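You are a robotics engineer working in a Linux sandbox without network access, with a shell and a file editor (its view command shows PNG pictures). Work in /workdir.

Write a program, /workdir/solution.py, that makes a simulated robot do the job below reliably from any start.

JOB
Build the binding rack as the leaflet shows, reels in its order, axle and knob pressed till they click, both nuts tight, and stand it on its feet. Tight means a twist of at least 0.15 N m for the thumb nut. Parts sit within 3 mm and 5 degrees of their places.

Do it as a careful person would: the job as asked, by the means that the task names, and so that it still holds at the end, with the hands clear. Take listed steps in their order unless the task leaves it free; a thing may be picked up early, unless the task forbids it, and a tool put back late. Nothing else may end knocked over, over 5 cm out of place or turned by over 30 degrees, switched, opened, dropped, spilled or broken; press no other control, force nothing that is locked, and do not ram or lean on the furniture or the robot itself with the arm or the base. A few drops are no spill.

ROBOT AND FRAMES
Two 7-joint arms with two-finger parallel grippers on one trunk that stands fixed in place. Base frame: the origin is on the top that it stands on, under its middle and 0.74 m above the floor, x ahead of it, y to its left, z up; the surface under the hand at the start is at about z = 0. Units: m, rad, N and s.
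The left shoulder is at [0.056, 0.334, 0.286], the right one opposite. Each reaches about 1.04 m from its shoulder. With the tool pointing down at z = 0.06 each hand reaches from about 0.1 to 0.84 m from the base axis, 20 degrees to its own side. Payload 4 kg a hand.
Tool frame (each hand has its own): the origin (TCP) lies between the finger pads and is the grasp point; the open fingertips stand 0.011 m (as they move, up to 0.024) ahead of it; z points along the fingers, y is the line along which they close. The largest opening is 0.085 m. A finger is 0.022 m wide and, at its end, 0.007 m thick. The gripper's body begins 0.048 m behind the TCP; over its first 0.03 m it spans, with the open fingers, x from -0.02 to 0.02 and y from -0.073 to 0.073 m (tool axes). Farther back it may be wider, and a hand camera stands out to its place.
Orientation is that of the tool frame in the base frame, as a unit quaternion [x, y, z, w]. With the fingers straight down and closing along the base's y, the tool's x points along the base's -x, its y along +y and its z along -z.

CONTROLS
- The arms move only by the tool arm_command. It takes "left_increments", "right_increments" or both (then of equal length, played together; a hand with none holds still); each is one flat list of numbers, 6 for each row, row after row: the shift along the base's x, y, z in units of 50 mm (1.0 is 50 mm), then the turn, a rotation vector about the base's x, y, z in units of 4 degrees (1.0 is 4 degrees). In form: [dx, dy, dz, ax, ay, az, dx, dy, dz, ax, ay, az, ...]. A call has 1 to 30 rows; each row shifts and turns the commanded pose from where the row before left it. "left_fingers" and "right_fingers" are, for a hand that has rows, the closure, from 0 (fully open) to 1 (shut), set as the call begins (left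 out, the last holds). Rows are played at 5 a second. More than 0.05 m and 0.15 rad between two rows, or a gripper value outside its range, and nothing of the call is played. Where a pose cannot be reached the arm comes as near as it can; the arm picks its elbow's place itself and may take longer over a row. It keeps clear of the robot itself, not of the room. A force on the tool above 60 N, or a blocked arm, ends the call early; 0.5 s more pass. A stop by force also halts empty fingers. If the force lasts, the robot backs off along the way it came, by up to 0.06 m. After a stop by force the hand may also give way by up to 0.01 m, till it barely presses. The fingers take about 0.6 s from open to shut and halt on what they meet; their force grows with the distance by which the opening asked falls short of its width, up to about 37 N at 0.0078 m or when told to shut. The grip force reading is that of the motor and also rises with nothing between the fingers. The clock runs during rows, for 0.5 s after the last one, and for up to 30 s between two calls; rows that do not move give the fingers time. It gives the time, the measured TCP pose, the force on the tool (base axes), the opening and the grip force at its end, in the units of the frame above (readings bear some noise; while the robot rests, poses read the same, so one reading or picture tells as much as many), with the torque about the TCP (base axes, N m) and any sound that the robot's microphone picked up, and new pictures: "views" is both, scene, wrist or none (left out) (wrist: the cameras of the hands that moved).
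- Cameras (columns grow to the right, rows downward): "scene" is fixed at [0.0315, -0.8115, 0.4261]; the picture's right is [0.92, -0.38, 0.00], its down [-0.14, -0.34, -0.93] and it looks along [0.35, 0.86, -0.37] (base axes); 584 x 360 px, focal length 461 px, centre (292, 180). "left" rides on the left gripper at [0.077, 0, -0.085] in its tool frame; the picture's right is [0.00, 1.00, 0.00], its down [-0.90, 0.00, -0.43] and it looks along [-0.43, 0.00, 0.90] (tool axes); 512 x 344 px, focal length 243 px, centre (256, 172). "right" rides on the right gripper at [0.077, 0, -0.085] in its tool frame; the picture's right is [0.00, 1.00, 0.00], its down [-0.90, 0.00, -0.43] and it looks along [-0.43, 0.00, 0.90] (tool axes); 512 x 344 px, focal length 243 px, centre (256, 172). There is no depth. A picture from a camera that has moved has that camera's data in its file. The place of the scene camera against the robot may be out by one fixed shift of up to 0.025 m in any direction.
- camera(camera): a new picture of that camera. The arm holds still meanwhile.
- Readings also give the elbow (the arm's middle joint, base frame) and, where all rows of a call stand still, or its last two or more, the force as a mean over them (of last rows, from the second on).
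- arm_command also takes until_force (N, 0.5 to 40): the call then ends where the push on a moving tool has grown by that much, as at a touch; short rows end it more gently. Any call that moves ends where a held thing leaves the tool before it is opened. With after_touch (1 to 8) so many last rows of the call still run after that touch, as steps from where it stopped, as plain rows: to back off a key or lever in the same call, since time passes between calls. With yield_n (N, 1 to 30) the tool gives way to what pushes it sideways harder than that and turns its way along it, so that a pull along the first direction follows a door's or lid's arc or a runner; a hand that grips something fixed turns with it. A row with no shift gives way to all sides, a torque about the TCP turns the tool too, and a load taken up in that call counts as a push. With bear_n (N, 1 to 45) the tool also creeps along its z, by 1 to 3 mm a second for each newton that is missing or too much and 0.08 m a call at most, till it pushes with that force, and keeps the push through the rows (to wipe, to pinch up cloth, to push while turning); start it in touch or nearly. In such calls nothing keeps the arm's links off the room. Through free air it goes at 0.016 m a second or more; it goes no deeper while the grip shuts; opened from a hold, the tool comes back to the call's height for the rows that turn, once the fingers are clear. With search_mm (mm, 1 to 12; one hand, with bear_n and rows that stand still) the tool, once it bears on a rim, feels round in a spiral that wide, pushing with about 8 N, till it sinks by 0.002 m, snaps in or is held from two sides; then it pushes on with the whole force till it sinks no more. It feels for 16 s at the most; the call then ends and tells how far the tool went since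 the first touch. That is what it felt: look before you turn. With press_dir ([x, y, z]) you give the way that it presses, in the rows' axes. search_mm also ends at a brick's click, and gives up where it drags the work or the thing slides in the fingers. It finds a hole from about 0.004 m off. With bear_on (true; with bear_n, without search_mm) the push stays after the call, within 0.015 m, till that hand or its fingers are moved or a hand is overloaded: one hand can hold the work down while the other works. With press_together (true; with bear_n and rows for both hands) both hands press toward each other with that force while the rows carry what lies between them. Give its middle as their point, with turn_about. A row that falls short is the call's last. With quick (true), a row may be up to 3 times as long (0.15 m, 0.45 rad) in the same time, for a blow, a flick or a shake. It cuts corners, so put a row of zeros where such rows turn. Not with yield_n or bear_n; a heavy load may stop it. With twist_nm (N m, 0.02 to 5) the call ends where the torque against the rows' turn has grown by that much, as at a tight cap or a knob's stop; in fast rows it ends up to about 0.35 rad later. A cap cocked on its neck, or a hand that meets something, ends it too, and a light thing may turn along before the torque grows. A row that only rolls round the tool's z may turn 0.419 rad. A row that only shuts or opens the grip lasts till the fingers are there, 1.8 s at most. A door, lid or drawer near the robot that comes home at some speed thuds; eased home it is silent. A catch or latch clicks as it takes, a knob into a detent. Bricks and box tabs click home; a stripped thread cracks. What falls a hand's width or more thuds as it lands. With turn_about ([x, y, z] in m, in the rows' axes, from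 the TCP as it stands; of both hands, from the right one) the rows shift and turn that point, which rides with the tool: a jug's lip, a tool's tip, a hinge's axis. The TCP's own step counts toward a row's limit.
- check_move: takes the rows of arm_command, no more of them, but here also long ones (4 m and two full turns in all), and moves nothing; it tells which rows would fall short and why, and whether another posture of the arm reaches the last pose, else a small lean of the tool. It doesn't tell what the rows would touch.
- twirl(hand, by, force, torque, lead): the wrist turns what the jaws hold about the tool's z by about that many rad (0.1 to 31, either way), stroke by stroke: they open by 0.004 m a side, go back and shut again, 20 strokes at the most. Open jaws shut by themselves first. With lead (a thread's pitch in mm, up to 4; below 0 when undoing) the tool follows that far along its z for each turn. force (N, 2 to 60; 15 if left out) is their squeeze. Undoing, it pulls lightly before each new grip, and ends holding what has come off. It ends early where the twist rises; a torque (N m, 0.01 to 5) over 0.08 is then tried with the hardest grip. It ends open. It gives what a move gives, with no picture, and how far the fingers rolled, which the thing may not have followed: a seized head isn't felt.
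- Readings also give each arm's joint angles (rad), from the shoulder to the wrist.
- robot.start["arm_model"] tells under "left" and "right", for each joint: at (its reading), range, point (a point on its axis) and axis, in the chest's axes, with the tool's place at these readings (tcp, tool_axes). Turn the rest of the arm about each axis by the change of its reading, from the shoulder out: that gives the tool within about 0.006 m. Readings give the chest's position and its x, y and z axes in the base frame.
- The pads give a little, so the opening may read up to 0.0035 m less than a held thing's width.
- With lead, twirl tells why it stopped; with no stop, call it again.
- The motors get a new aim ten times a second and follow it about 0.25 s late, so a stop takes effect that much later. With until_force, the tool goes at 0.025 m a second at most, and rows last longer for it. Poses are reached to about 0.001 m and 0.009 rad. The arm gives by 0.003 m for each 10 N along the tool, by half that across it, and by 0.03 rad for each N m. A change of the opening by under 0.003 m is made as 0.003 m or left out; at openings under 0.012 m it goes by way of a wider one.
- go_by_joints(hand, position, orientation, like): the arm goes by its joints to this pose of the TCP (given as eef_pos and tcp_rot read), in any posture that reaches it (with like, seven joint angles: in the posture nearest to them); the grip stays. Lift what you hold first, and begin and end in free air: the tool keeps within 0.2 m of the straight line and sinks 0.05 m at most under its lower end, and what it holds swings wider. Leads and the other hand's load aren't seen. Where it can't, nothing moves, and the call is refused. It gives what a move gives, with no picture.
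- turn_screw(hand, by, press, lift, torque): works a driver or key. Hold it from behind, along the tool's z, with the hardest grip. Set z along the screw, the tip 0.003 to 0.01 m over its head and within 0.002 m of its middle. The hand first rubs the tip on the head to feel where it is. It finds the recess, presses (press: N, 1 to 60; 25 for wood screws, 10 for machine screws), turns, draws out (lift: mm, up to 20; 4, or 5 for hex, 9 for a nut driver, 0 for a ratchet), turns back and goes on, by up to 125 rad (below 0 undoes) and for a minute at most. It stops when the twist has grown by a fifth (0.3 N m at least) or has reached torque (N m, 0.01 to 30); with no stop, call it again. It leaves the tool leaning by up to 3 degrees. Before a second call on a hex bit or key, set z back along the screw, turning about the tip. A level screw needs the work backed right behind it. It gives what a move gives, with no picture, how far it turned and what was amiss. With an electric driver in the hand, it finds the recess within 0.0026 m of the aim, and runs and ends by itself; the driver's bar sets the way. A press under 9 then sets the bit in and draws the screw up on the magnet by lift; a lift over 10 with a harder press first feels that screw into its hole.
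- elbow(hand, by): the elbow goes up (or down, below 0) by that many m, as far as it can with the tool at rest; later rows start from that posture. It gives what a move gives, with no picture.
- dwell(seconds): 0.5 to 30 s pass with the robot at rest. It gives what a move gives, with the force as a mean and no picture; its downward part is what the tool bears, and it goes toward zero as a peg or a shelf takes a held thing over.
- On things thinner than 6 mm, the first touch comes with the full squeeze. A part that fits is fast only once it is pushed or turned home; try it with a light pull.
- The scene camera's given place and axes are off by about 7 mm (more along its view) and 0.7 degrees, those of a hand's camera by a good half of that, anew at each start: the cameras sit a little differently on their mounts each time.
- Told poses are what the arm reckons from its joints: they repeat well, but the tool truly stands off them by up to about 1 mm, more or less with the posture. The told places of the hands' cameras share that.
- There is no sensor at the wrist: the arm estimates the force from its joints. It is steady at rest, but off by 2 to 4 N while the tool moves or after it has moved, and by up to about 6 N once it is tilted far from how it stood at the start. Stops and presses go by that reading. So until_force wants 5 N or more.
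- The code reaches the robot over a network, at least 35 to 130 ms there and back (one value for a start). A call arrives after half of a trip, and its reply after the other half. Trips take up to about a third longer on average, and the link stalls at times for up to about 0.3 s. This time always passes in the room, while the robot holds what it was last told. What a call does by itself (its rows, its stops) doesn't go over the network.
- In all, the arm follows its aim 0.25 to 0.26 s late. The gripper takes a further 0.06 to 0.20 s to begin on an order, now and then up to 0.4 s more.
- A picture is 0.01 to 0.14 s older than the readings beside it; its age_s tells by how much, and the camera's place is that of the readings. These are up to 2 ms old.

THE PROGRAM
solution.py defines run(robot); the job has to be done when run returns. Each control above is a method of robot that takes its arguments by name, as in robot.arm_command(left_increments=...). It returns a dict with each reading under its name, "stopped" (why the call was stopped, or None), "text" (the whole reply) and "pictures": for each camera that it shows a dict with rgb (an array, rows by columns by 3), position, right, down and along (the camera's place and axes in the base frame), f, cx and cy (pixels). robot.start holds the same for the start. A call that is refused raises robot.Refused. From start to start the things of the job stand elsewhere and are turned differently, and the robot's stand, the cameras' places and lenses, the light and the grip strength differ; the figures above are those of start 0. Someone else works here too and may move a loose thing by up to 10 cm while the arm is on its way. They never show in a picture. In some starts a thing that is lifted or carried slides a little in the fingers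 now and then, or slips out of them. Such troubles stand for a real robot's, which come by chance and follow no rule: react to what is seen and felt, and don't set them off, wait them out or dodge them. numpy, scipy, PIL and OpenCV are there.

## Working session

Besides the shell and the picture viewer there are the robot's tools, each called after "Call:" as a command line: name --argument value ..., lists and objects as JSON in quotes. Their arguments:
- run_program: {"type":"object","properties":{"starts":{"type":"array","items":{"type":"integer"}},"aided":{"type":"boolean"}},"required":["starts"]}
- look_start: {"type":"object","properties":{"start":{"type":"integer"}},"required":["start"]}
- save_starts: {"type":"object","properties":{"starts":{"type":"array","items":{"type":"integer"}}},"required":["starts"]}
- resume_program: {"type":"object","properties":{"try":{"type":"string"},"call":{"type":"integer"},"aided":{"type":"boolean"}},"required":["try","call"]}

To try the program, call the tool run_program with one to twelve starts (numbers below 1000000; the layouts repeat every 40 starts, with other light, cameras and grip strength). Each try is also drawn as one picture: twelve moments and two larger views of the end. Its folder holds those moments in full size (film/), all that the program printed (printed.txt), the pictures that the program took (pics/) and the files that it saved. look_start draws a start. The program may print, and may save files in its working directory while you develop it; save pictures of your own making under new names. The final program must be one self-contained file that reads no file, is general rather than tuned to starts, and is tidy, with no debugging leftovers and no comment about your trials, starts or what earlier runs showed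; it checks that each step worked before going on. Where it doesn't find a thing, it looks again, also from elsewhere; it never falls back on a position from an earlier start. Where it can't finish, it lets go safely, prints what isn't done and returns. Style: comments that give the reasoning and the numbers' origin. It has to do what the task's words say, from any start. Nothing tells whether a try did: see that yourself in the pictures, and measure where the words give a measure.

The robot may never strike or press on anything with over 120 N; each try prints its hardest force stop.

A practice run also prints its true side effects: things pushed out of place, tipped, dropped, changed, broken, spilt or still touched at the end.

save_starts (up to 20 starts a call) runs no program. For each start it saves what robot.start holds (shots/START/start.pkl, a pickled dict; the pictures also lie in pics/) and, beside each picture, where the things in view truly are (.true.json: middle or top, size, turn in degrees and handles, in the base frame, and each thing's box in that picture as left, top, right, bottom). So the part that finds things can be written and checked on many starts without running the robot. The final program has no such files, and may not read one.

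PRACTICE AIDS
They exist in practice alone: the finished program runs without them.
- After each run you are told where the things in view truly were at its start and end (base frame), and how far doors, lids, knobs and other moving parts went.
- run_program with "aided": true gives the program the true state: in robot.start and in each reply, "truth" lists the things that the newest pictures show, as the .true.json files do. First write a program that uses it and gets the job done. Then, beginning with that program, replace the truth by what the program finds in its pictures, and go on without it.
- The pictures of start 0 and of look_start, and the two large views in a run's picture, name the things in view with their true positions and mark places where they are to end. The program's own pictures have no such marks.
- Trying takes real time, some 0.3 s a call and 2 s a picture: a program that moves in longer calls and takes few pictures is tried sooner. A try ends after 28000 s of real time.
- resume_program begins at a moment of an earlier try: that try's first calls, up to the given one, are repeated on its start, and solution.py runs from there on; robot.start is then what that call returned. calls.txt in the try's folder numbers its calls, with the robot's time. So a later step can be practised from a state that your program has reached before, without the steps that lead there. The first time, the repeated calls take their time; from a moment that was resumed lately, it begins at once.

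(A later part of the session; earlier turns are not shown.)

```bash
cd /workdir && cat src/c_things.py src/d_view.py src/e_motion.py
```

```text
# ------------------------------------------------------------------ the things on the bench
def circle(radius, count, middle=(0, 0, 0)):
    """Points of a level circle, and their outward normals."""
    normals = np.array([level(a) for a in (np.arange(count) + 0.5) * 2 * np.pi / count])
    return middle + radius * normals, normals


def border(corners, spacing):
    """Points along a level, anticlockwise polygon, clear of its corners, and their normals."""
    points, normals = [], []
    for a, b in zip(corners, np.roll(corners, -1, axis=0)):
        count = max(1, int(np.linalg.norm(b - a) / spacing))
        points += [a + (b - a) * share for share in (np.arange(count) + 1) / (count + 1)]
        normals += [np.cross(unit(b - a), Z)] * count
    return np.array(points), np.array(normals)


def cylinder_outline(eye, radius, bottom, top):
    """The silhouette of an upright cylinder: points, tangents and directions out of it."""
    rim, normals = circle(radius, 12 + int(radius / 0.001))
    faces_eye = ((eye - rim) * normals).sum(1) > 0
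    # It runs along a rim where just one of the two faces there shows.
    low, high = faces_eye != (eye[2] < bottom), faces_eye != (eye[2] > top)
    points = [rim[low] + bottom * Z, rim[high] + top * Z]
    tangents = [np.cross(Z, normals[low]), np.cross(Z, normals[high])]
    out = [normals[low] - Z, normals[high] + Z]
    if np.hypot(*eye[:2]) > 1.5 * radius:
        zs = line([bottom], [top], 0.005)[1:-1]
        for sign in (-1, 1):
            normal = level(heading(eye) + sign * np.arccos(radius / np.hypot(*eye[:2])))
            points.append(radius * normal + zs * Z)
            tangents.append(np.tile(Z, (len(zs), 1)))
            out.append(np.tile(normal, (len(zs), 1)))
    return np.vstack(points), np.vstack(tangents), np.vstack(out)


CHEEK_SHAPE = np.array(
    [(-STEM_HALF, BAR_TOP, 0), (-BAR_HALF, BAR_TOP, 0), (-BAR_HALF, FOOT, 0), (BAR_HALF, FOOT, 0),
     (BAR_HALF, BAR_TOP, 0), (STEM_HALF, BAR_TOP, 0)]
    + [(STEM_HALF * np.cos(a), STEM_TOP * np.sin(a), 0) for a in np.linspace(0, np.pi, 13)])
HOLDER_SHAPE = np.array([(-1, -1, 0), (1, -1, 0), (1, 1, 0), (-1, 1, 0)]) * [*HOLDER_HALF, 0]
# The sheet's own frame (x to the right, y up the page) on its stand, which faces along -x.
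SHEET = Pose((0, 0, 0.007), np.column_stack([-Y, turn(Y, -LEAFLET_SLOPE) @ X, turn(Y, -LEAFLET_SLOPE) @ Z]))
SHEET_SHAPE = np.array([(-0.5, 0, 0), (0.5, 0, 0), (0.5, 1, 0), (-0.5, 1, 0)]) * [LEAFLET_W, LEAFLET_H, 0]
BOARDS = {'frame': (CHEEK_SHAPE, BOARD), 'cheek': (CHEEK_SHAPE, BOARD), 'holder': (HOLDER_SHAPE, HOLDER_H)}
HOLES = {'frame': [(0 * Z, 0.0042)], 'cheek': [(0 * Z, 0.006)] + [(rod, 0.0038) for rod in RODS], 'holder': []}
AXLE_PIECES = [(COLLAR_R, AXLE_STUB, AXLE_STUB + COLLAR_H), (AXLE_R, AXLE_STUB + COLLAR_H, AXLE_LENGTH)]
HOLDER_SEATS = [('axle', Pose((SOCKET_X, 0, HOLDER_H - AXLE_STUB)))] + [
    ('sleeve', Pose((x, 0, HOLDER_H))) for x in PEG_XS]
SMALL_PARTS = {'spacer': 5, 'nut': 2, 'knob': 1}


@functools.cache
def own_balls(kind):
    """Spheres that fill a thing, in its own frame."""
    if kind == 'leaflet':
        # The sheet rises from its foot along x; its stand fills the room behind it.
        sheet = [SHEET.at((x, y, -0.010)) for y in np.linspace(0.008, LEAFLET_H - 0.008, 14)
                 for x in np.linspace(-1, 1, 19) * (LEAFLET_W / 2 - 0.01)]
        stand = [(x, y, z) for y in (-0.195, 0.195) for z in np.arange(0.015, 0.24, 0.028)
                 for x in np.arange(0.04 + z / np.tan(LEAFLET_SLOPE), 0.21, 0.028)]
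        return balls(sheet + stand, 0.018)
    if kind == 'holder':
        (x, y), pegs = HOLDER_HALF, [(x, 0, z) for x in PEG_XS for z in np.arange(0.02, PEG_TOP, 0.006)]
        return np.vstack([slab_balls(-x, x, -y, y, HOLDER_H), balls(pegs, 0.004)])
    if kind in BOARDS:
        rods = [balls(line(rod + BOARD * Z, rod + (TIP_Z - 0.002) * Z, 0.006), ROD_R + 0.0005)
                for rod in RODS if kind == 'frame']
        return np.vstack([slab_balls(-BAR_HALF, BAR_HALF, FOOT, BAR_TOP, BOARD),
                          slab_balls(-STEM_HALF, STEM_HALF, BAR_TOP - 0.01, STEM_TOP, BOARD)] + rods)
    radius, height, _ = TURNED[kind]
    if height > 3 * radius:
        return balls(line(0.6 * radius * Z, (height - 0.6 * radius) * Z, radius), 1.08 * radius)
    r = min(height / 2, 0.008)
    return np.vstack([balls(circle(radius - r, int(4 * radius / r), z * Z)[0], r + 0.001)
                      for z in np.unique([r, height / 2, height - r])]
                     + [balls(height / 2 * Z, min(radius, height / 2))])


class Thing:
    """A part, the holder or the leaflet. Its origin is on its underside, with z up.

    A thing that sits on another one rides with it: its seat is then its pose on that carrier.
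    """

    def __init__(self, kind, pose, colour=None):
        self.kind, self.colour = kind, colour
        self.name = f'{colour} {kind}' if colour else kind
        self.carrier, self.seat, self.riders = None, pose, []
        self.lost = False            # it is not where the pose says
        self.gripped = None          # the fingers' opening when they took it

    @property
    def pose(self):
        return self.carrier.pose @ self.seat if self.carrier else self.seat

    @pose.setter
    def pose(self, pose):
        self.seat = self.carrier.pose.inverse() @ pose if self.carrier else pose

    def put_on(self, carrier, seat):
        """Make it a rider of a carrier, or (None) a loose thing again."""
        if self.carrier:
            self.carrier.riders.remove(self)
        if carrier:
            carrier.riders.append(self)
        self.carrier, self.seat = carrier, seat

    @property
    def height(self):
        return {**BOARDS, **TURNED, 'leaflet': (0, 0)}[self.kind][1]

    @property
    def middle(self):
        return self.pose.at((0, (FOOT + STEM_TOP) / 2 * (self.kind in ('frame', 'cheek')), self.height / 2))

    def balls(self):
        own = own_balls(self.kind)
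        return balls(self.pose.at(own[:, :3]), own[:, 3])

    def boxes(self, pose):
        """Boxes round it and its riders, for it standing at this pose."""
        if self.kind in BOARDS:
            top = TIP_Z if self.kind == 'frame' else BOARD
            own = [box(-BAR_HALF, BAR_HALF, FOOT, BAR_TOP, 0, BOARD, pose),
                   box(-STEM_HALF, STEM_HALF, BAR_TOP, STEM_TOP, 0, BOARD, pose)]
            own += [box(x - ROD_R, x + ROD_R, y - ROD_R, y + ROD_R, 0, top, pose) for x, y, _ in RODS]
        else:
            # Two crossed boxes hug a round part better than one.
            r = TURNED[self.kind][0]
            own = [box(-r, r, -0.7 * r, 0.7 * r, 0, self.height, pose),
                   box(-0.7 * r, 0.7 * r, -r, r, 0, self.height, pose)]
        return own + [b for rider in self.riders for b in rider.boxes(pose @ rider.seat)]

    def outline(self, eye):
        """The edges that show from eye: points, tangents and directions out of the thing."""
        pose = self.pose
        eye = pose.local(eye)
        if self.kind == 'leaflet':
            points, out = border(SHEET_SHAPE, 0.01)
            points, tangents, out = SHEET.at(points), np.cross(Z, out) @ SHEET.R.T, out @ SHEET.R.T
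        elif self.kind in BOARDS:
            # A board's sides lie in shade or in light, so only its top face has sure edges.
            points, out = border(BOARDS[self.kind][0], 0.005)
            for middle, radius in HOLES[self.kind] * (not self.riders):
                rim, normals = circle(radius, 10, middle)
                points, out = np.vstack([points, rim]), np.vstack([out, -normals])
            points = points + self.height * Z * (eye[2] > 0)
            tangents = np.cross(Z, out)
        else:
            pieces = AXLE_PIECES if self.kind == 'axle' else [(TURNED[self.kind][0], 0, self.height)]
            points, tangents, out = map(np.vstack, zip(*(cylinder_outline(eye, *p) for p in pieces)))
            if self.kind == 'axle':
                # The shaft hides the far part of the collar. Its own sides, steel against
                # grey, are too vague to outvote the collar, so only their ends count.
                behind = (points @ flat(eye) < 0) & (np.abs(points @ level(heading(eye) + np.pi / 2)) < 0.007)
                up = points[:, 2] - AXLE_STUB - COLLAR_H
                keep = np.where(up > 0, (up < 0.03) | (points[:, 2] > AXLE_LENGTH - 0.015), ~behind)
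                points, tangents, out = points[keep], tangents[keep], out[keep]
        return pose.at(points), tangents @ pose.R.T, out @ pose.R.T


def spheres_of(things):
    return np.vstack([thing.balls() for thing in things] + [np.zeros((0, 4))])


# ------------------------------------------------------------------------------- pictures
class View:
    """One picture, with the camera's true pose and what hides parts of it.

    mount is this camera's error on its mount (shift and turn in its own axes). It is shared
    between the camera's views, so calibrating it corrects them all.
    """

    def __init__(self, picture, mount, tool, opening, robot_parts):
        self.rgb = picture['rgb']
        self.smooth = cv2.GaussianBlur(self.rgb.astype(np.float32), (0, 0), 0.7)
        axes = np.array([picture['right'], picture['down'], picture['along']]).T
        self.told = Pose(picture['position'], Rotation.from_matrix(axes).as_matrix())
        self.f, self.centre = picture['f'], np.array([picture['cx'], picture['cy']]) - 0.5
        self.mount, self.tool, self.opening, self.robot_parts = mount, tool, opening, robot_parts

    @property
    def camera(self):
        return self.told @ Pose(self.mount[:3], from_rotvec(self.mount[3:]))

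    def project(self, points):
        local = self.camera.local(points)
        return self.centre + self.f * local[..., :2] / np.maximum(local[..., 2:], 1e-3)

    def at_height(self, pixels, z):
        """Where the rays through these pixels meet a level plane."""
        camera, pixels = self.camera, np.asarray(pixels, float)
        rays = np.concatenate([(pixels - self.centre) / self.f, np.ones_like(pixels[..., :1])], -1) @ camera.R.T
        return camera.p + rays * (z - camera.p[2]) / np.minimum(rays[..., 2:], -1e-3)

    def sample(self, points, image=None):
        """Colours at a two-dimensional array of points."""
        return read(self.smooth if image is None else image, self.project(points))

    def sees(self, points, blockers=None, border=3):
        """Which points are in the picture and not behind the fingers, the robot or blockers."""
        shape, points = np.shape(points)[:-1], np.reshape(points, (-1, 3))
        pixels, eye = self.project(points), self.camera.p
        seen = ((pixels > border) & (pixels < np.array(self.rgb.shape[1::-1]) - 1 - border)).all(1)
        inside = np.flatnonzero(seen)
        start = self.tool.local(eye)
        span = self.tool.local(points[inside]) - start
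        span[np.abs(span) < 1e-9] = 1e-9
        for pose, half in hand_boxes(self.opening)[:5]:
            a, b = (pose.p - half - 0.0015 - start) / span, (pose.p + half + 0.0015 - start) / span
            enter, leave = np.minimum(a, b).max(1), np.maximum(a, b).min(1)
            seen[inside[(enter < leave) & (enter < 1) & (leave > 0)]] = False
        spheres = self.robot_parts if blockers is None else np.vstack([self.robot_parts, blockers])
        rays, to_spheres = (points[inside] - eye).astype(np.float32), (spheres[:, :3] - eye).astype(np.float32)
        lengths = np.linalg.norm(rays, axis=1, keepdims=True)
        along = rays / lengths @ to_spheres.T
        limit = np.sqrt(np.maximum((to_spheres ** 2).sum(1) - spheres[:, 3] ** 2, 0)).astype(np.float32)
        seen[inside[((along > limit) & (along < lengths)).any(1)]] = False
        return seen.reshape(shape)


def read(image, pixels):
    pixels = np.clip(pixels, -1e4, 1e4).astype(np.float32)
    return cv2.remap(image, pixels[..., 0], pixels[..., 1], cv2.INTER_LINEAR, borderMode=cv2.BORDER_REPLICATE)


def plane_grid(xs, ys, z=0.0):
    """Points of a level grid: x along the rows' index, y along the columns'."""
    return np.stack([*np.meshgrid(xs, ys, indexing='ij'), np.full((len(xs), len(ys)), z)], -1)


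def hsv(colours):
    """Hue in degrees (red lies at 0, from -60 up), saturation and brightness."""
    colours = np.asarray(colours, np.float32)
    h, s, v = cv2.cvtColor(colours.reshape(-1, 1, 3), cv2.COLOR_RGB2HSV).reshape(-1, 3).T
    return (a.reshape(colours.shape[:-1]) for a in (np.where(h > 315, h - 360, h), s, v))


def find_corner(views):
    """x of the wall ahead and y of the wall on the left (None where not seen).

    Both run along the base's axes, and show as lines where grey bench meets brown panelling.
    """
    cell = 0.005
    xs, ys = np.arange(-0.1, 0.9, cell), np.arange(-0.7, 0.95, cell)
    grid, votes = plane_grid(xs, ys), [np.zeros(len(xs)), np.zeros(len(ys))]
    for view in views:
        hue, saturation, bright = hsv(view.sample(grid))
        seen = view.sees(grid)
        bench = seen & (saturation < 0.35) & (bright > 30)
        wall = seen & (saturation > 0.55) & (hue > 5) & (hue < 42)
        for axis in (0, 1):
            edge = np.all([np.roll(bench, k, axis) for k in (1, 3, 6)]
                          + [np.roll(wall, -k, axis) for k in (1, 3, 6, 15)], axis=0)
            votes[axis] += edge.sum(1 - axis)
    corner = []
    for values, count, least in zip((xs, ys), votes, (0.6, 0.36)):
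        count = np.convolve(count * (values > least) * (values < values[-16]), [1, 1, 1], 'same')
        corner.append(values[count.argmax()] if count.max() > 20 else None)
    return corner


# ------------------------------------------------------------------------ moving the hands
class Slipped(Trouble):
    """The held thing has left the fingers."""


class Way:
    """A planned run of one hand through some poses, with its posture at the first."""

    def __init__(self, cost, hand, poses, q, tag):
        self.cost, self.hand, self.poses, self.q, self.tag = cost, hand, poses, q, tag


class Hands:
    """The robot's controls, with planning against what is known of the bench."""

    def __init__(self, robot):
        self.robot, self.reading = robot, robot.start
        self.arms = {hand: Arm(robot.start, hand) for hand in HANDS}
        self.mounts = {hand: np.zeros(6) for hand in HANDS}
        self.held = dict.fromkeys(HANDS)         # the thing in each hand
        self.hold = dict.fromkeys(HANDS)         # and its pose in the tool frame
        self.things = []
        self.heard = []
        # Until they are seen, the walls count as just clear of the arms, and all up to the
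        # top of the axle as solid.
        reach = np.vstack([self.body(hand) for hand in HANDS])
        self.corner = (reach[:, :2] + reach[:, 3:]).max(0).clip(min=(0.64, 0.39))
        self.floor = 0.23

    # ---- state
    def pose(self, hand):
        return Pose(self.reading[hand + '_eef_pos'],
                    Rotation.from_quat(self.reading[hand + '_tcp_rot']).as_matrix())

    def joints(self, hand):
        return np.array(self.reading[hand + '_joint angles'])

    def opening(self, hand):
        return self.reading[hand + '_gripper_width']

    def force(self, hand):
        return np.array(self.reading[hand + '_ft_force'])

    def body(self, hand):
        return self.arms[hand].body(self.joints(hand), self.opening(hand))

    def call(self, control, **arguments):
        self.reading = getattr(self.robot, control)(**arguments)
        self.heard += [text[6:].strip() for text in self.reading['text'].splitlines()
                       if text.startswith('heard:')]
        for hand, thing in self.held.items():
            if thing is not None:
                thing.pose = self.pose(hand) @ self.hold[hand]
        return self.reading['stopped']

    def view(self, hand, picture):
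        return View(picture, self.mounts[hand], self.pose(hand), self.opening(hand),
                    np.vstack([MAST, self.arms[hand].column, self.body(other(hand))]))

    def look(self, hand):
        """A picture from this hand, once it has come to rest."""
        self.rest(hand)
        return self.view(hand, self.robot.camera(camera=hand)['pictures'][hand])

    # ---- straight moves
    def rows(self, hand, rows, **options):
        """Play rows of (shift, rotation vector); gives the reason if the call was stopped."""
        rows = np.reshape(rows, (-1, 6)) / np.repeat([0.05, np.radians(4)], 3)
        for first in range(0, len(rows), 30):
            options[hand + '_increments'] = rows[first:first + 30].ravel().tolist()
            stopped = self.call('arm_command', **options)
            if stopped:
                return stopped
        return None

    def rest(self, hand, rows=1, **options):
        return self.rows(hand, np.zeros((rows, 6)), **options)

    def move(self, hand, goal, step=0.02, touch=None):
        """Go straight to a pose. With touch (N), stop at such a push and tell if there was one."""
        now = self.pose(hand)
        change = np.append(goal.p - now.p, to_rotvec(goal.R @ now.R.T))
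        shift, spin = now.distance(goal)
        count = int(max(shift / step, spin / 0.08)) + 1
        # Shorter first and last rows keep the lagging arm on the line and let it settle.
        shares = np.r_[0.5, np.ones(count - 1), 0.35, 0.15] / count
        stopped = self.rows(hand, np.outer(shares, change), **({'until_force': touch} if touch else {}))
        self.check_hold(hand)
        if stopped and not (touch and 'as much as was asked' in stopped):
            raise Trouble(f'the {hand} hand was {stopped}')
        if not stopped and not touch and self.pose(hand).distance(goal)[0] > 0.006:
            raise Trouble(f'the {hand} hand fell short of its goal')
        return bool(stopped)

    def settle(self, hand, goal, point=(0, 0, 0)):
        """Go to a pose, and bring one point of the tool frame as near to its place as can be.

        The controller ignores changes of under about 1 mm, so each correction rides on a
        small hop.
        """
        self.move(hand, goal)
        for _ in range(3):
            self.rest(hand)
            error = goal.at(point) - self.pose(hand).at(point)
            if np.linalg.norm(error) < 0.0007:
                break
            self.rows(hand, [[*(error + 0.0015 * Z), 0, 0, 0], [0, 0, -0.0015, 0, 0, 0]])

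    def press(self, hand):
        """Push down harder and harder, then ease off; tells whether there was a click.

        The arm is springy, so that a step of 2 mm adds about 5 N. Push fits take 45 N at most.
        """
        self.heard.clear()
        top, free, steps = self.pose(hand).p[2], self.force(hand)[2], 0
        while not self.clicked() and self.force(hand)[2] - free < 50 and steps < 20:
            if self.rows(hand, [[0, 0, -0.002, 0, 0, 0], [0] * 6]):
                return self.clicked()
            steps += 1
        spring = self.pose(hand).p[2] - (top - 0.002 * steps)
        self.rows(hand, [[0, 0, spring / 4, 0, 0, 0]] * 4 + [[0] * 6])
        return self.clicked()

    def clicked(self):
        return any('snap' in sound or 'click' in sound for sound in self.heard)

    def set_opening(self, hand, opening):
        if abs(self.opening(hand) - opening) > 0.002 or opening == 0:
            self.rest(hand, **{hand + '_fingers': float(np.clip(1 - opening / FULL_OPENING, 0, 1))})

    def check_hold(self, hand):
        thing = self.held[hand]
        if thing is not None and self.opening(hand) < min(thing.gripped - 0.003, 0.7 * thing.gripped):
            self.held[hand] = None
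            thing.lost = True
            raise Slipped(f'the {thing.name} slipped out of the {hand} hand')

    # ---- planning
    def room(self, hand, opening=None, load=None, mate=None, others=None):
        """The obstacles for one arm.

        load is (thing, its pose in the tool frame), and mate the thing that it goes onto or
        comes off. others are spheres for the other arm, if that is not where it will be.
        """
        if load is None and self.held[hand] is not None:
            load = self.held[hand], self.hold[hand]
        carried = [load[0], *load[0].riders] if load else []
        mates = [t for t in ([mate, *mate.riders] if mate else []) if t not in carried]
        return Room(self.arms[hand], spheres_of(t for t in self.things if t not in carried + mates),
                    np.vstack([MAST, self.body(other(hand)) if others is None else others]),
                    self.corner, self.floor, self.opening(hand) if opening is None else opening,
                    load[0].boxes(load[1]) if load else [], spheres_of(mates))

    def ways(self, hand, options, **room):
        """Plan options of (cost, poses, tag); gives each option's best Way, the best first."""
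        ways = {}
        if options:
            for cost, k, q in self.room(hand, **room).postures([o[:2] for o in options], self.joints(hand)):
                across = max(0, options[k][1][-1].p[1] * (-1 if hand == 'left' else 1))
                ways.setdefault(k, Way(cost + 4 * across, hand, options[k][1], q, options[k][2]))
        return sorted(ways.values(), key=lambda way: way.cost)

    def travel(self, hand, q):
        """Go by the joints to a posture; False if no way is found.

        The controller has its own idea of what is too near to the robot. Where it refuses a
        move, a new way is sought with a wider berth.
        """
        arm = self.arms[hand]
        for berth in (0.02, 0.05, 0.08):
            path = self.room(hand, others=self.body(other(hand)) + [0, 0, 0, berth]).path(self.joints(hand), q)
            if path is None:
                return False
            try:
                for node in path:
                    for stage in self.stages(arm, self.joints(hand), node):
                        _, _, p, R = arm.forward(stage)
                        stopped = self.call('go_by_joints', hand=hand, position=p.tolist(), like=stage.tolist(),
                                            orientation=Rotation.from_matrix(R).as_quat().tolist())
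                        self.check_hold(hand)
                        if stopped:
                            raise Trouble(f'the {hand} arm was {stopped}')
                return True
            except self.robot.Refused:
                continue
        return False

    @classmethod
    def stages(cls, arm, q0, q1):
        """Split a joint move until it keeps well within what go_by_joints allows (0.2 m off
        the straight line, 0.05 m under its lower end), so that it has no cause for a detour."""
        p = arm.forward(np.linspace(q0, q1, 11))[2]
        off = np.linalg.norm(p - np.linspace(p[0], p[-1], 11), axis=1).max()
        if off < 0.1 and p[:, 2].min() > min(p[0, 2], p[-1, 2]) - 0.025:
            return [q1]
        return cls.stages(arm, q0, (q0 + q1) / 2) + cls.stages(arm, (q0 + q1) / 2, q1)

    def reach(self, ways):
        """Go to the first pose of the best of these ways that a path leads to, if any."""
        return next((way for way in ways[:6] if self.travel(way.hand, way.q)), None)

    def view_options(self, target, distance, sides, leans=(0.0,)):
        """Poses that put a point in the middle of the picture; the first side is preferred."""
        options = []
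        for side, lean in itertools.product(sides, leans):
            R = tool_axes(side, lean)
            pose = Pose(target - R @ (CAMERA_AT + distance * CAMERA_ALONG), R)
            options.append((abs(wrap(side - sides[0])) + 2 * abs(lean - leans[0]), [pose], None))
        return options


def other(hand):
    return HANDS[1 - HANDS.index(hand)]
```

```bash
cd /workdir && cat src/f_fit.py src/g_find.py
```

```text
# --------------------------------------------------------- measuring things by their edges
# How far a thing may be from where it is thought to be: shifts (m) and turns (rad).
ON_BENCH = np.array([0.02, 0.02, 1e-5, 1e-5, 1e-5, 0.2])
MOUNT_PLAY = np.array([0.004, 0.004, 0.008, 0.007, 0.007, 0.007])


def find_edges(view, points, tangents, out, reach):
    """Search across each outline point for the sharpest change of colour.

    Gives how far outward it lies (px), its contrast, and how many pixels the outline
    would move outward for a shift of the point along each axis.
    """
    camera = view.camera
    local = camera.local(points)
    slope = view.f / local[:, 2, None, None] * (
        camera.R.T[:2] - (local[:, :2] / local[:, 2:])[:, :, None] * camera.R.T[2])
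    along = unit(np.einsum('nij,nj->ni', slope, tangents))
    normals = along[:, ::-1] * (1, -1)
    normals *= np.sign(np.einsum('ni,nij,nj->n', normals, slope, out))[:, None]
    steps = np.arange(-reach - 0.75, reach + 0.76, 0.25)
    across = view.project(points)[:, None] + steps[:, None] * normals[:, None]
    profile = sum(read(view.smooth, across + k * along[:, None]) for k in (-1, 0, 1)) / 3
    change = np.linalg.norm(profile[:, 6:] - profile[:, :-6], axis=2)
    steps = steps[3:-3]
    best = (change * np.exp(-0.5 * (steps / reach) ** 2)).argmax(1)
    # The middle of the peak's upper half is steadier than its very top.
    peak = change[np.arange(len(best)), best]
    mass = np.maximum(change - 0.6 * peak[:, None], 0) * (np.abs(steps - steps[best, None]) <= 1.5) + 1e-9
    contrast = peak * ((best > 0) & (best < len(steps) - 1))
    return mass @ steps / mass.sum(1), contrast, np.einsum('ni,nij->nj', normals, slope)


def pad_outline(view):
    """The far edges and the tips of the finger pads, in the form of Thing.outline."""
    tip, half = finger_reach(view.opening) - 0.0004, FINGER_HALF - 0.0002
    edges = [(line((-half, y, tip - 0.005), (-half, y, tip - 0.026), 0.003), Z, -X) for y in (-1, 1)]
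    edges += [(line((-0.007, y, tip), (0.007, y, tip), 0.002), X, Z) for y in (-1, 1)]
    points, tangents, out = (np.vstack([np.broadcast_to(edge[k], edge[0].shape) for edge in edges])
                             for k in range(3))
    return view.tool.at(points * (1, view.opening / 2, 1)), tangents @ view.tool.R.T, out @ view.tool.R.T


def fit(views, things, scene, play=ON_BENCH, tool=None, reaches=(8, 5, 3, 2, 2), calibrate=False):
    """Move things till their outlines lie on the edges in the views.

    scene is all that may hide them. play says how freely each thing moves along and about
    the base's axes, or those of the tool that holds it. With calibrate, the cameras' mounts
    are fitted too: far things tell their turn, and the hand's own pads their shift. Gives
    for each thing the number of outline points in view, and the share that lie on an edge.
    """
    axes = tool.R if tool else np.eye(3)
    pivots = [tool.p if tool else thing.middle for thing in things]
    hiding = [spheres_of(t for t in scene if t not in (thing, thing.carrier) and not t.lost) for thing in things]
    mounts = list({id(view.mount): view.mount for view in views}.values()) if calibrate else []
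    # Blur makes outlines look a little wide or narrow: a seventh unknown for each thing.
    spread = np.concatenate([np.append(play, 0.5)] * len(things) + [MOUNT_PLAY] * len(mounts))
    total = np.concatenate([np.zeros(7 * len(things))] + mounts)

    def equations(view, k, reach):
        """Gains, misses, weights and owners for thing k in one view; k = -1 is the pads."""
        camera = view.camera
        edges = pad_outline(view) if k < 0 else things[k].outline(camera.p)
        seen = slice(None) if k < 0 else view.sees(edges[0], hiding[k], border=reach + 2)
        points, tangents, out = (a[seen] for a in edges)
        if len(points) < 4:
            return None
        miss, contrast, gain = find_edges(view, points, tangents, out, reach * (2 if k < 0 else 1))
        J = np.zeros((len(points), len(total)))
        if k >= 0:
            J[:, 7 * k:7 * k + 7] = np.hstack(
                [gain @ axes, np.cross(points - pivots[k], gain) @ axes, np.ones((len(points), 1))])
            miss = miss - total[7 * k + 6]
        for m, mount in enumerate(mounts):
            if mount is view.mount:
                J[:, 7 * len(things) + 6 * m:][:, :6] = -np.hstack(
                    [gain @ camera.R, np.cross(points - camera.p, gain) @ camera.R])
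        return J, miss, np.clip((contrast - 3) / 12, 0, 1), np.full(len(points), k)

    for reach in reaches:
        parts = list(filter(None, (equations(view, k, reach) for view in views
                                   for k in range(-calibrate, len(things)))))
        if not parts:
            return [(0, 0.0)] * len(things)
        J, miss, weight, owner = map(np.concatenate, zip(*parts))
        step = np.zeros(len(total))
        for scale in np.geomspace(reach, 0.2 * reach, 6):
            robust = weight / (1 + ((miss - J @ step) / scale) ** 2)
            step = np.linalg.solve(J.T @ (robust[:, None] * J) + np.diag(spread ** -2),
                                   J.T @ (robust * miss) - total / spread ** 2)
        total += step
        for k, (thing, pivot) in enumerate(zip(things, pivots)):
            shift, spin = axes @ step[7 * k:7 * k + 3], from_rotvec(axes @ step[7 * k + 3:7 * k + 6])
            thing.pose = Pose(pivot + shift, spin) @ thing.pose.moved(-pivot)
            pivots[k] = pivot + shift
        for m, mount in enumerate(mounts):
            mount += step[7 * len(things) + 6 * m:][:6]
    on_edge = (np.abs(miss - J @ step) < 0.8) & (weight > 0.25)
    return [((owner == k).sum(), on_edge[owner == k].sum() / max((owner == k).sum(), 1))
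            for k in range(len(things))]


def refit(view, thing, scene, play=ON_BENCH, tool=None):
    """Correct one thing's pose from one view, if most of its outline is found there.

    A wide search can latch onto a neighbour's edge and a narrow one fall short, so the
    best of three counts.
    """
    before = best = thing.pose
    best_share = 0.6
    for reaches in ((3, 2, 2), (6, 4, 3, 2), (10, 6, 4, 3, 2)):
        thing.pose = before
        count, share = fit([view], [thing], scene, play, tool, reaches)[0]
        if count >= 8 and share > best_share:
            best, best_share = thing.pose, share + 0.05
    thing.pose = best
    return best is not before


# ---------------------------------------------------------------- finding things by colour
CELL = 0.002


def balanced(view):
    """The picture with the bench's grey set to 100, whatever the light and the colour cast."""
    _, saturation, bright = hsv(view.smooth[:200:4, ::4])
    grey = view.smooth[:200:4, ::4][(saturation < 0.25) & (bright > 50) & (bright < 200)]
    return view.smooth * (100 / np.median(grey, axis=0) if len(grey) > 200 else 0.85).astype(np.float32)


class Map:
    """A patch of the bench from above, at height z: the median of the views that see it.

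    What stands higher shows at another place in each view, and so drops out.
    """

    def __init__(self, views, low, high, z, hiding):
        self.grid = plane_grid(np.arange(low[0], high[0], CELL), np.arange(low[1], high[1], CELL), z)
        size, hiding, layers = self.grid.shape[1::-1], spheres_of(hiding), []
        coarse = cv2.resize(self.grid, (size[0] // 4, size[1] // 4), interpolation=cv2.INTER_AREA)
        for view in views:
            layers.append(view.sample(self.grid, balanced(view)))
            layers[-1][cv2.resize(view.sees(coarse, hiding).astype(np.float32), size) < 0.99] = np.inf
        layers = np.sort(layers, axis=0)
        count = np.isfinite(layers).sum(0, keepdims=True)
        self.seen = count[0, :, :, 0] > 0
        self.rgb = sum(np.take_along_axis(layers, k.clip(0), 0)[0] for k in ((count - 1) // 2, count // 2)) / 2
        self.rgb[~self.seen] = 100
        self.hue, self.saturation, self.bright = hsv(self.rgb)

    def mean(self, values, stencil):
        """Mean of values under a stencil laid on each cell, and the share of it that is seen."""
        def under(a):
            return cv2.filter2D(a.astype(np.float32), -1, (stencil / stencil.sum()).astype(np.float32),
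                                borderType=cv2.BORDER_CONSTANT)
        share = under(self.seen)
        return under(values * self.seen) / np.maximum(share, 0.01), share

    def match(self, values, inside, outside):
        """How much more of values lies inside a shape than round it; 0 where little is seen."""
        (within, share), (around, _) = self.mean(values, inside), self.mean(values, outside)
        return (within - around) * np.clip(share / 0.8, 0, 1)

    def peaks(self, score, least):
        """Cells of the local best scores, the best first."""
        top, cells = (score == cv2.dilate(score, np.ones((21, 21)))) & (score > least), []
        for cell in sorted(zip(*np.nonzero(top)), key=lambda cell: -score[cell]):
            if all(np.hypot(*np.subtract(cell, better)) > 10 for better in cells):
                cells.append(cell)
        return cells


def ring(inner, outer):
    reach = int(outer / CELL)
    distance = np.hypot(*np.mgrid[-reach:reach + 1, -reach:reach + 1]) * CELL
    return (distance >= inner) & (distance <= outer)


def find_boards(bench, kind):
    """Boards of this shape, by their light wood: (score, thing), the best first."""
    wood = (bench.hue > 15) & (bench.hue < 39) & (bench.saturation > 0.3) & (bench.saturation < 0.75)
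    shape, reach, best, best_yaw = BOARDS[kind][0], 75, np.zeros(wood.shape, np.float32), np.zeros(wood.shape)
    for yaw in np.radians(np.arange(0, 180 if kind == 'holder' else 360, 6)):
        inside = np.zeros((2 * reach + 1,) * 2, np.uint8)
        cv2.fillPoly(inside, [np.round(lying(0 * Z, yaw).at(shape)[:, 1::-1] / CELL + reach).astype(np.int32)], 1)
        score = bench.match(wood, inside, cv2.dilate(inside, ring(0, 0.016).astype(np.uint8)) - inside)
        best_yaw[score > best] = yaw
        best = np.maximum(best, score)
    return [(best[cell], Thing(kind, lying(flat(bench.grid[cell]), best_yaw[cell])))
            for cell in bench.peaks(best, 0.66)]


def has_colour(hue, saturation, colour):
    return (np.abs(hue - REEL_HUES[colour]) < {'red': 13, 'yellow': 9}.get(colour, 25)) & (saturation > 0.3)


def find_reels(bench):
    found = []
    for colour in REEL_HUES:
        score = bench.match(has_colour(bench.hue, bench.saturation, colour), ring(0.008, 0.027), ring(0.042, 0.054))
        found += [(score[cell], Thing('reel', lying(flat(bench.grid[cell])), colour))
                  for cell in bench.peaks(score, 0.6)]
    return found


def find_small_parts(bench):
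    """Spacers, nuts and the knob: spots that differ from the bench round them.

    Against the bench, brass has at least 1.5 times as much green as blue. A spacer has
    at least 1.14 times as much red as green, and the knob is just dark.
    """
    rgb = bench.rgb.clip(1, 255)
    ratio = rgb / cv2.medianBlur(rgb.astype(np.uint8), 29)
    score = bench.match(np.minimum(np.abs(np.log(ratio)).max(2) / 0.35, 1), ring(0, 0.011), ring(0.021, 0.029))
    tints = np.dstack([bench.mean(ratio[..., k], ring(0, 0.010))[0] for k in range(3)])
    found = []
    for cell in bench.peaks(score, 0.6):
        red, green, blue = tints[cell]
        if green > 1.35 * blue or green < 0.75:
            kind = 'nut' if green > 1.35 * blue else 'spacer' if red > 1.075 * green else 'knob'
            found.append((score[cell], Thing(kind, lying(flat(bench.grid[cell])))))
    return found


def find_leaflet(views, corner):
    """Slide the sheet's border along the wall ahead till it is white inside and darker outside."""
    places = plane_grid(corner[0] - np.arange(0.15, 0.30, 0.006),
                        corner[1] - np.arange(0.2, BENCH_WIDTH - 0.2, 0.006)).reshape(-1, 3)
    points, out = border(SHEET_SHAPE, 0.03)
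    score = np.zeros(len(places))
    for view in views:
        white = balanced(view).min(2)
        inside, outside = (view.sample(places[:, None] + SHEET.at(points + k * out), white) for k in (-0.007, 0.007))
        score += np.clip(inside - outside, -40, 40).mean(1)
    return Thing('leaflet', lying(places[score.argmax()]))


def read_leaflet(views, leaflet):
    """The reels' colours in their order, or None if the views leave any doubt."""
    sheet, colours = leaflet.pose @ SHEET, list(REEL_HUES)
    spots = sheet.at(np.array(LEAFLET_REELS)[:, None] + [(0, y, 0) for y in (-0.006, 0, 0.006)])
    votes = np.zeros((4, 4))
    for view in views:
        hue, saturation, _ = hsv(view.sample(spots, balanced(view)))
        seen = view.sees(spots) & (sheet.local(view.camera.p)[2] > 0.1)
        for k, colour in enumerate(colours):
            votes[:, k] += (seen & has_colour(hue, saturation + 0.05, colour)).sum(1)
    first, second = np.sort(votes)[:, :-3:-1].T
    if len(set(votes.argmax(1))) == 4 and (first >= 3 + 2 * second).all():
        return [colours[k] for k in votes.argmax(1)]
    return None


def support(views, thing, scene):
    """The share of a thing's outline that lies on edges just where it is thought to be."""
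    pose = thing.pose
    count, share = fit(views, [thing], scene, play=ON_BENCH.clip(max=0.001), reaches=(2.5,))[0]
    thing.pose = pose
    return share * min(1, count / 12)


def room_taken(thing, others, gap=0.0):
    """Whether a thing would stand where one of these things, or sets of spheres, is."""
    own = thing.balls()
    cloud = np.vstack([o if isinstance(o, np.ndarray) else o.balls() for o in others] + [np.zeros((0, 4))])
    apart = np.linalg.norm(own[:, None, :3] - cloud[:, :3], axis=2) - own[:, 3:] - cloud[:, 3]
    return bool((apart < gap).any())


def detect(views, low, high, kinds, known, robot_parts, least_share=0.55):
    """Things of these kinds that stand on the bench between two corners, besides the known.

    Colour proposes them; they count once their outline fits. The likeliest come first.
    """
    tall = [t for t in known if t.height > 0.05 or t.kind in ('frame', 'leaflet')]
    proposals = []
    if kinds & {'cheek', 'holder', 'reel'}:
        bench = Map(views, low, high, 0.015, tall)
        proposals += find_reels(bench) if 'reel' in kinds else []
        proposals += [found for kind in sorted(kinds & {'cheek', 'holder'}) for found in find_boards(bench, kind)]
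    if kinds & {'spacer', 'nut', 'knob'}:
        proposals += find_small_parts(Map(views, low, high, 0.008, tall))
    found = {}
    for score, thing in sorted(proposals, key=lambda proposal: -proposal[0]):
        if not room_taken(thing, [*known, *found, robot_parts], -0.012):
            count, share = fit(views, [thing], known, reaches=(6, 4, 3, 2))[0]
            if count >= 12 and share >= least_share:
                found[thing] = score * share
    return sorted(found, key=lambda thing: -found[thing])


def identify(views, corner, robot_parts):
    """All things of the job in a set of views, or None; calibrates the cameras on the way."""
    low, high = corner - (BENCH_DEPTH, BENCH_WIDTH), corner - 0.005
    leaflet = find_leaflet(views, corner)
    fit(views, [leaflet], [], reaches=(10, 6, 4))
    large = detect(views, low, high, {'reel', 'cheek', 'holder'}, [leaflet], robot_parts, least_share=0)
    if sorted(t.name for t in large) != sorted(['cheek', 'cheek', 'holder'] + [c + ' reel' for c in REEL_HUES]):
        return None
    fit(views, large, large + [leaflet], reaches=(8, 6, 4, 3), calibrate=True)
    if fit(views, [leaflet], [], play=ON_BENCH.clip(min=0.002), reaches=(5, 3, 2))[0][1] < 0.5:
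        return None
    # Of the two cheeks, the frame is the one with rods.
    frame = max((t for t in large if t.kind == 'cheek'), key=lambda cheek: sum(
        support(views, Thing('rod', cheek.pose @ Pose(rod)), [leaflet]) for rod in RODS))
    frame.kind = frame.name = 'frame'
    # The holder's board looks the same both ways round; the parts on it do not.
    holder = next(t for t in large if t.kind == 'holder')
    holder.pose = max((holder.pose @ lying(0 * Z, yaw) for yaw in (0, np.pi)), key=lambda pose: sum(
        support(views, Thing(kind, pose @ seat), [leaflet]) for kind, seat in HOLDER_SEATS))
    for kind, seat in HOLDER_SEATS:
        Thing(kind, seat).put_on(holder, seat)
    things = [leaflet] + large + holder.riders
    found = detect(views, low, high, {'spacer', 'nut', 'knob'}, things, robot_parts)
    small = [t for kind, count in SMALL_PARTS.items() for t in [t for t in found if t.kind == kind][:count]]
    if len(small) < sum(SMALL_PARTS.values()):
        return None
    fit(views, large + small, things + small, reaches=(4, 3, 2, 2), calibrate=True)
    return things + small
```

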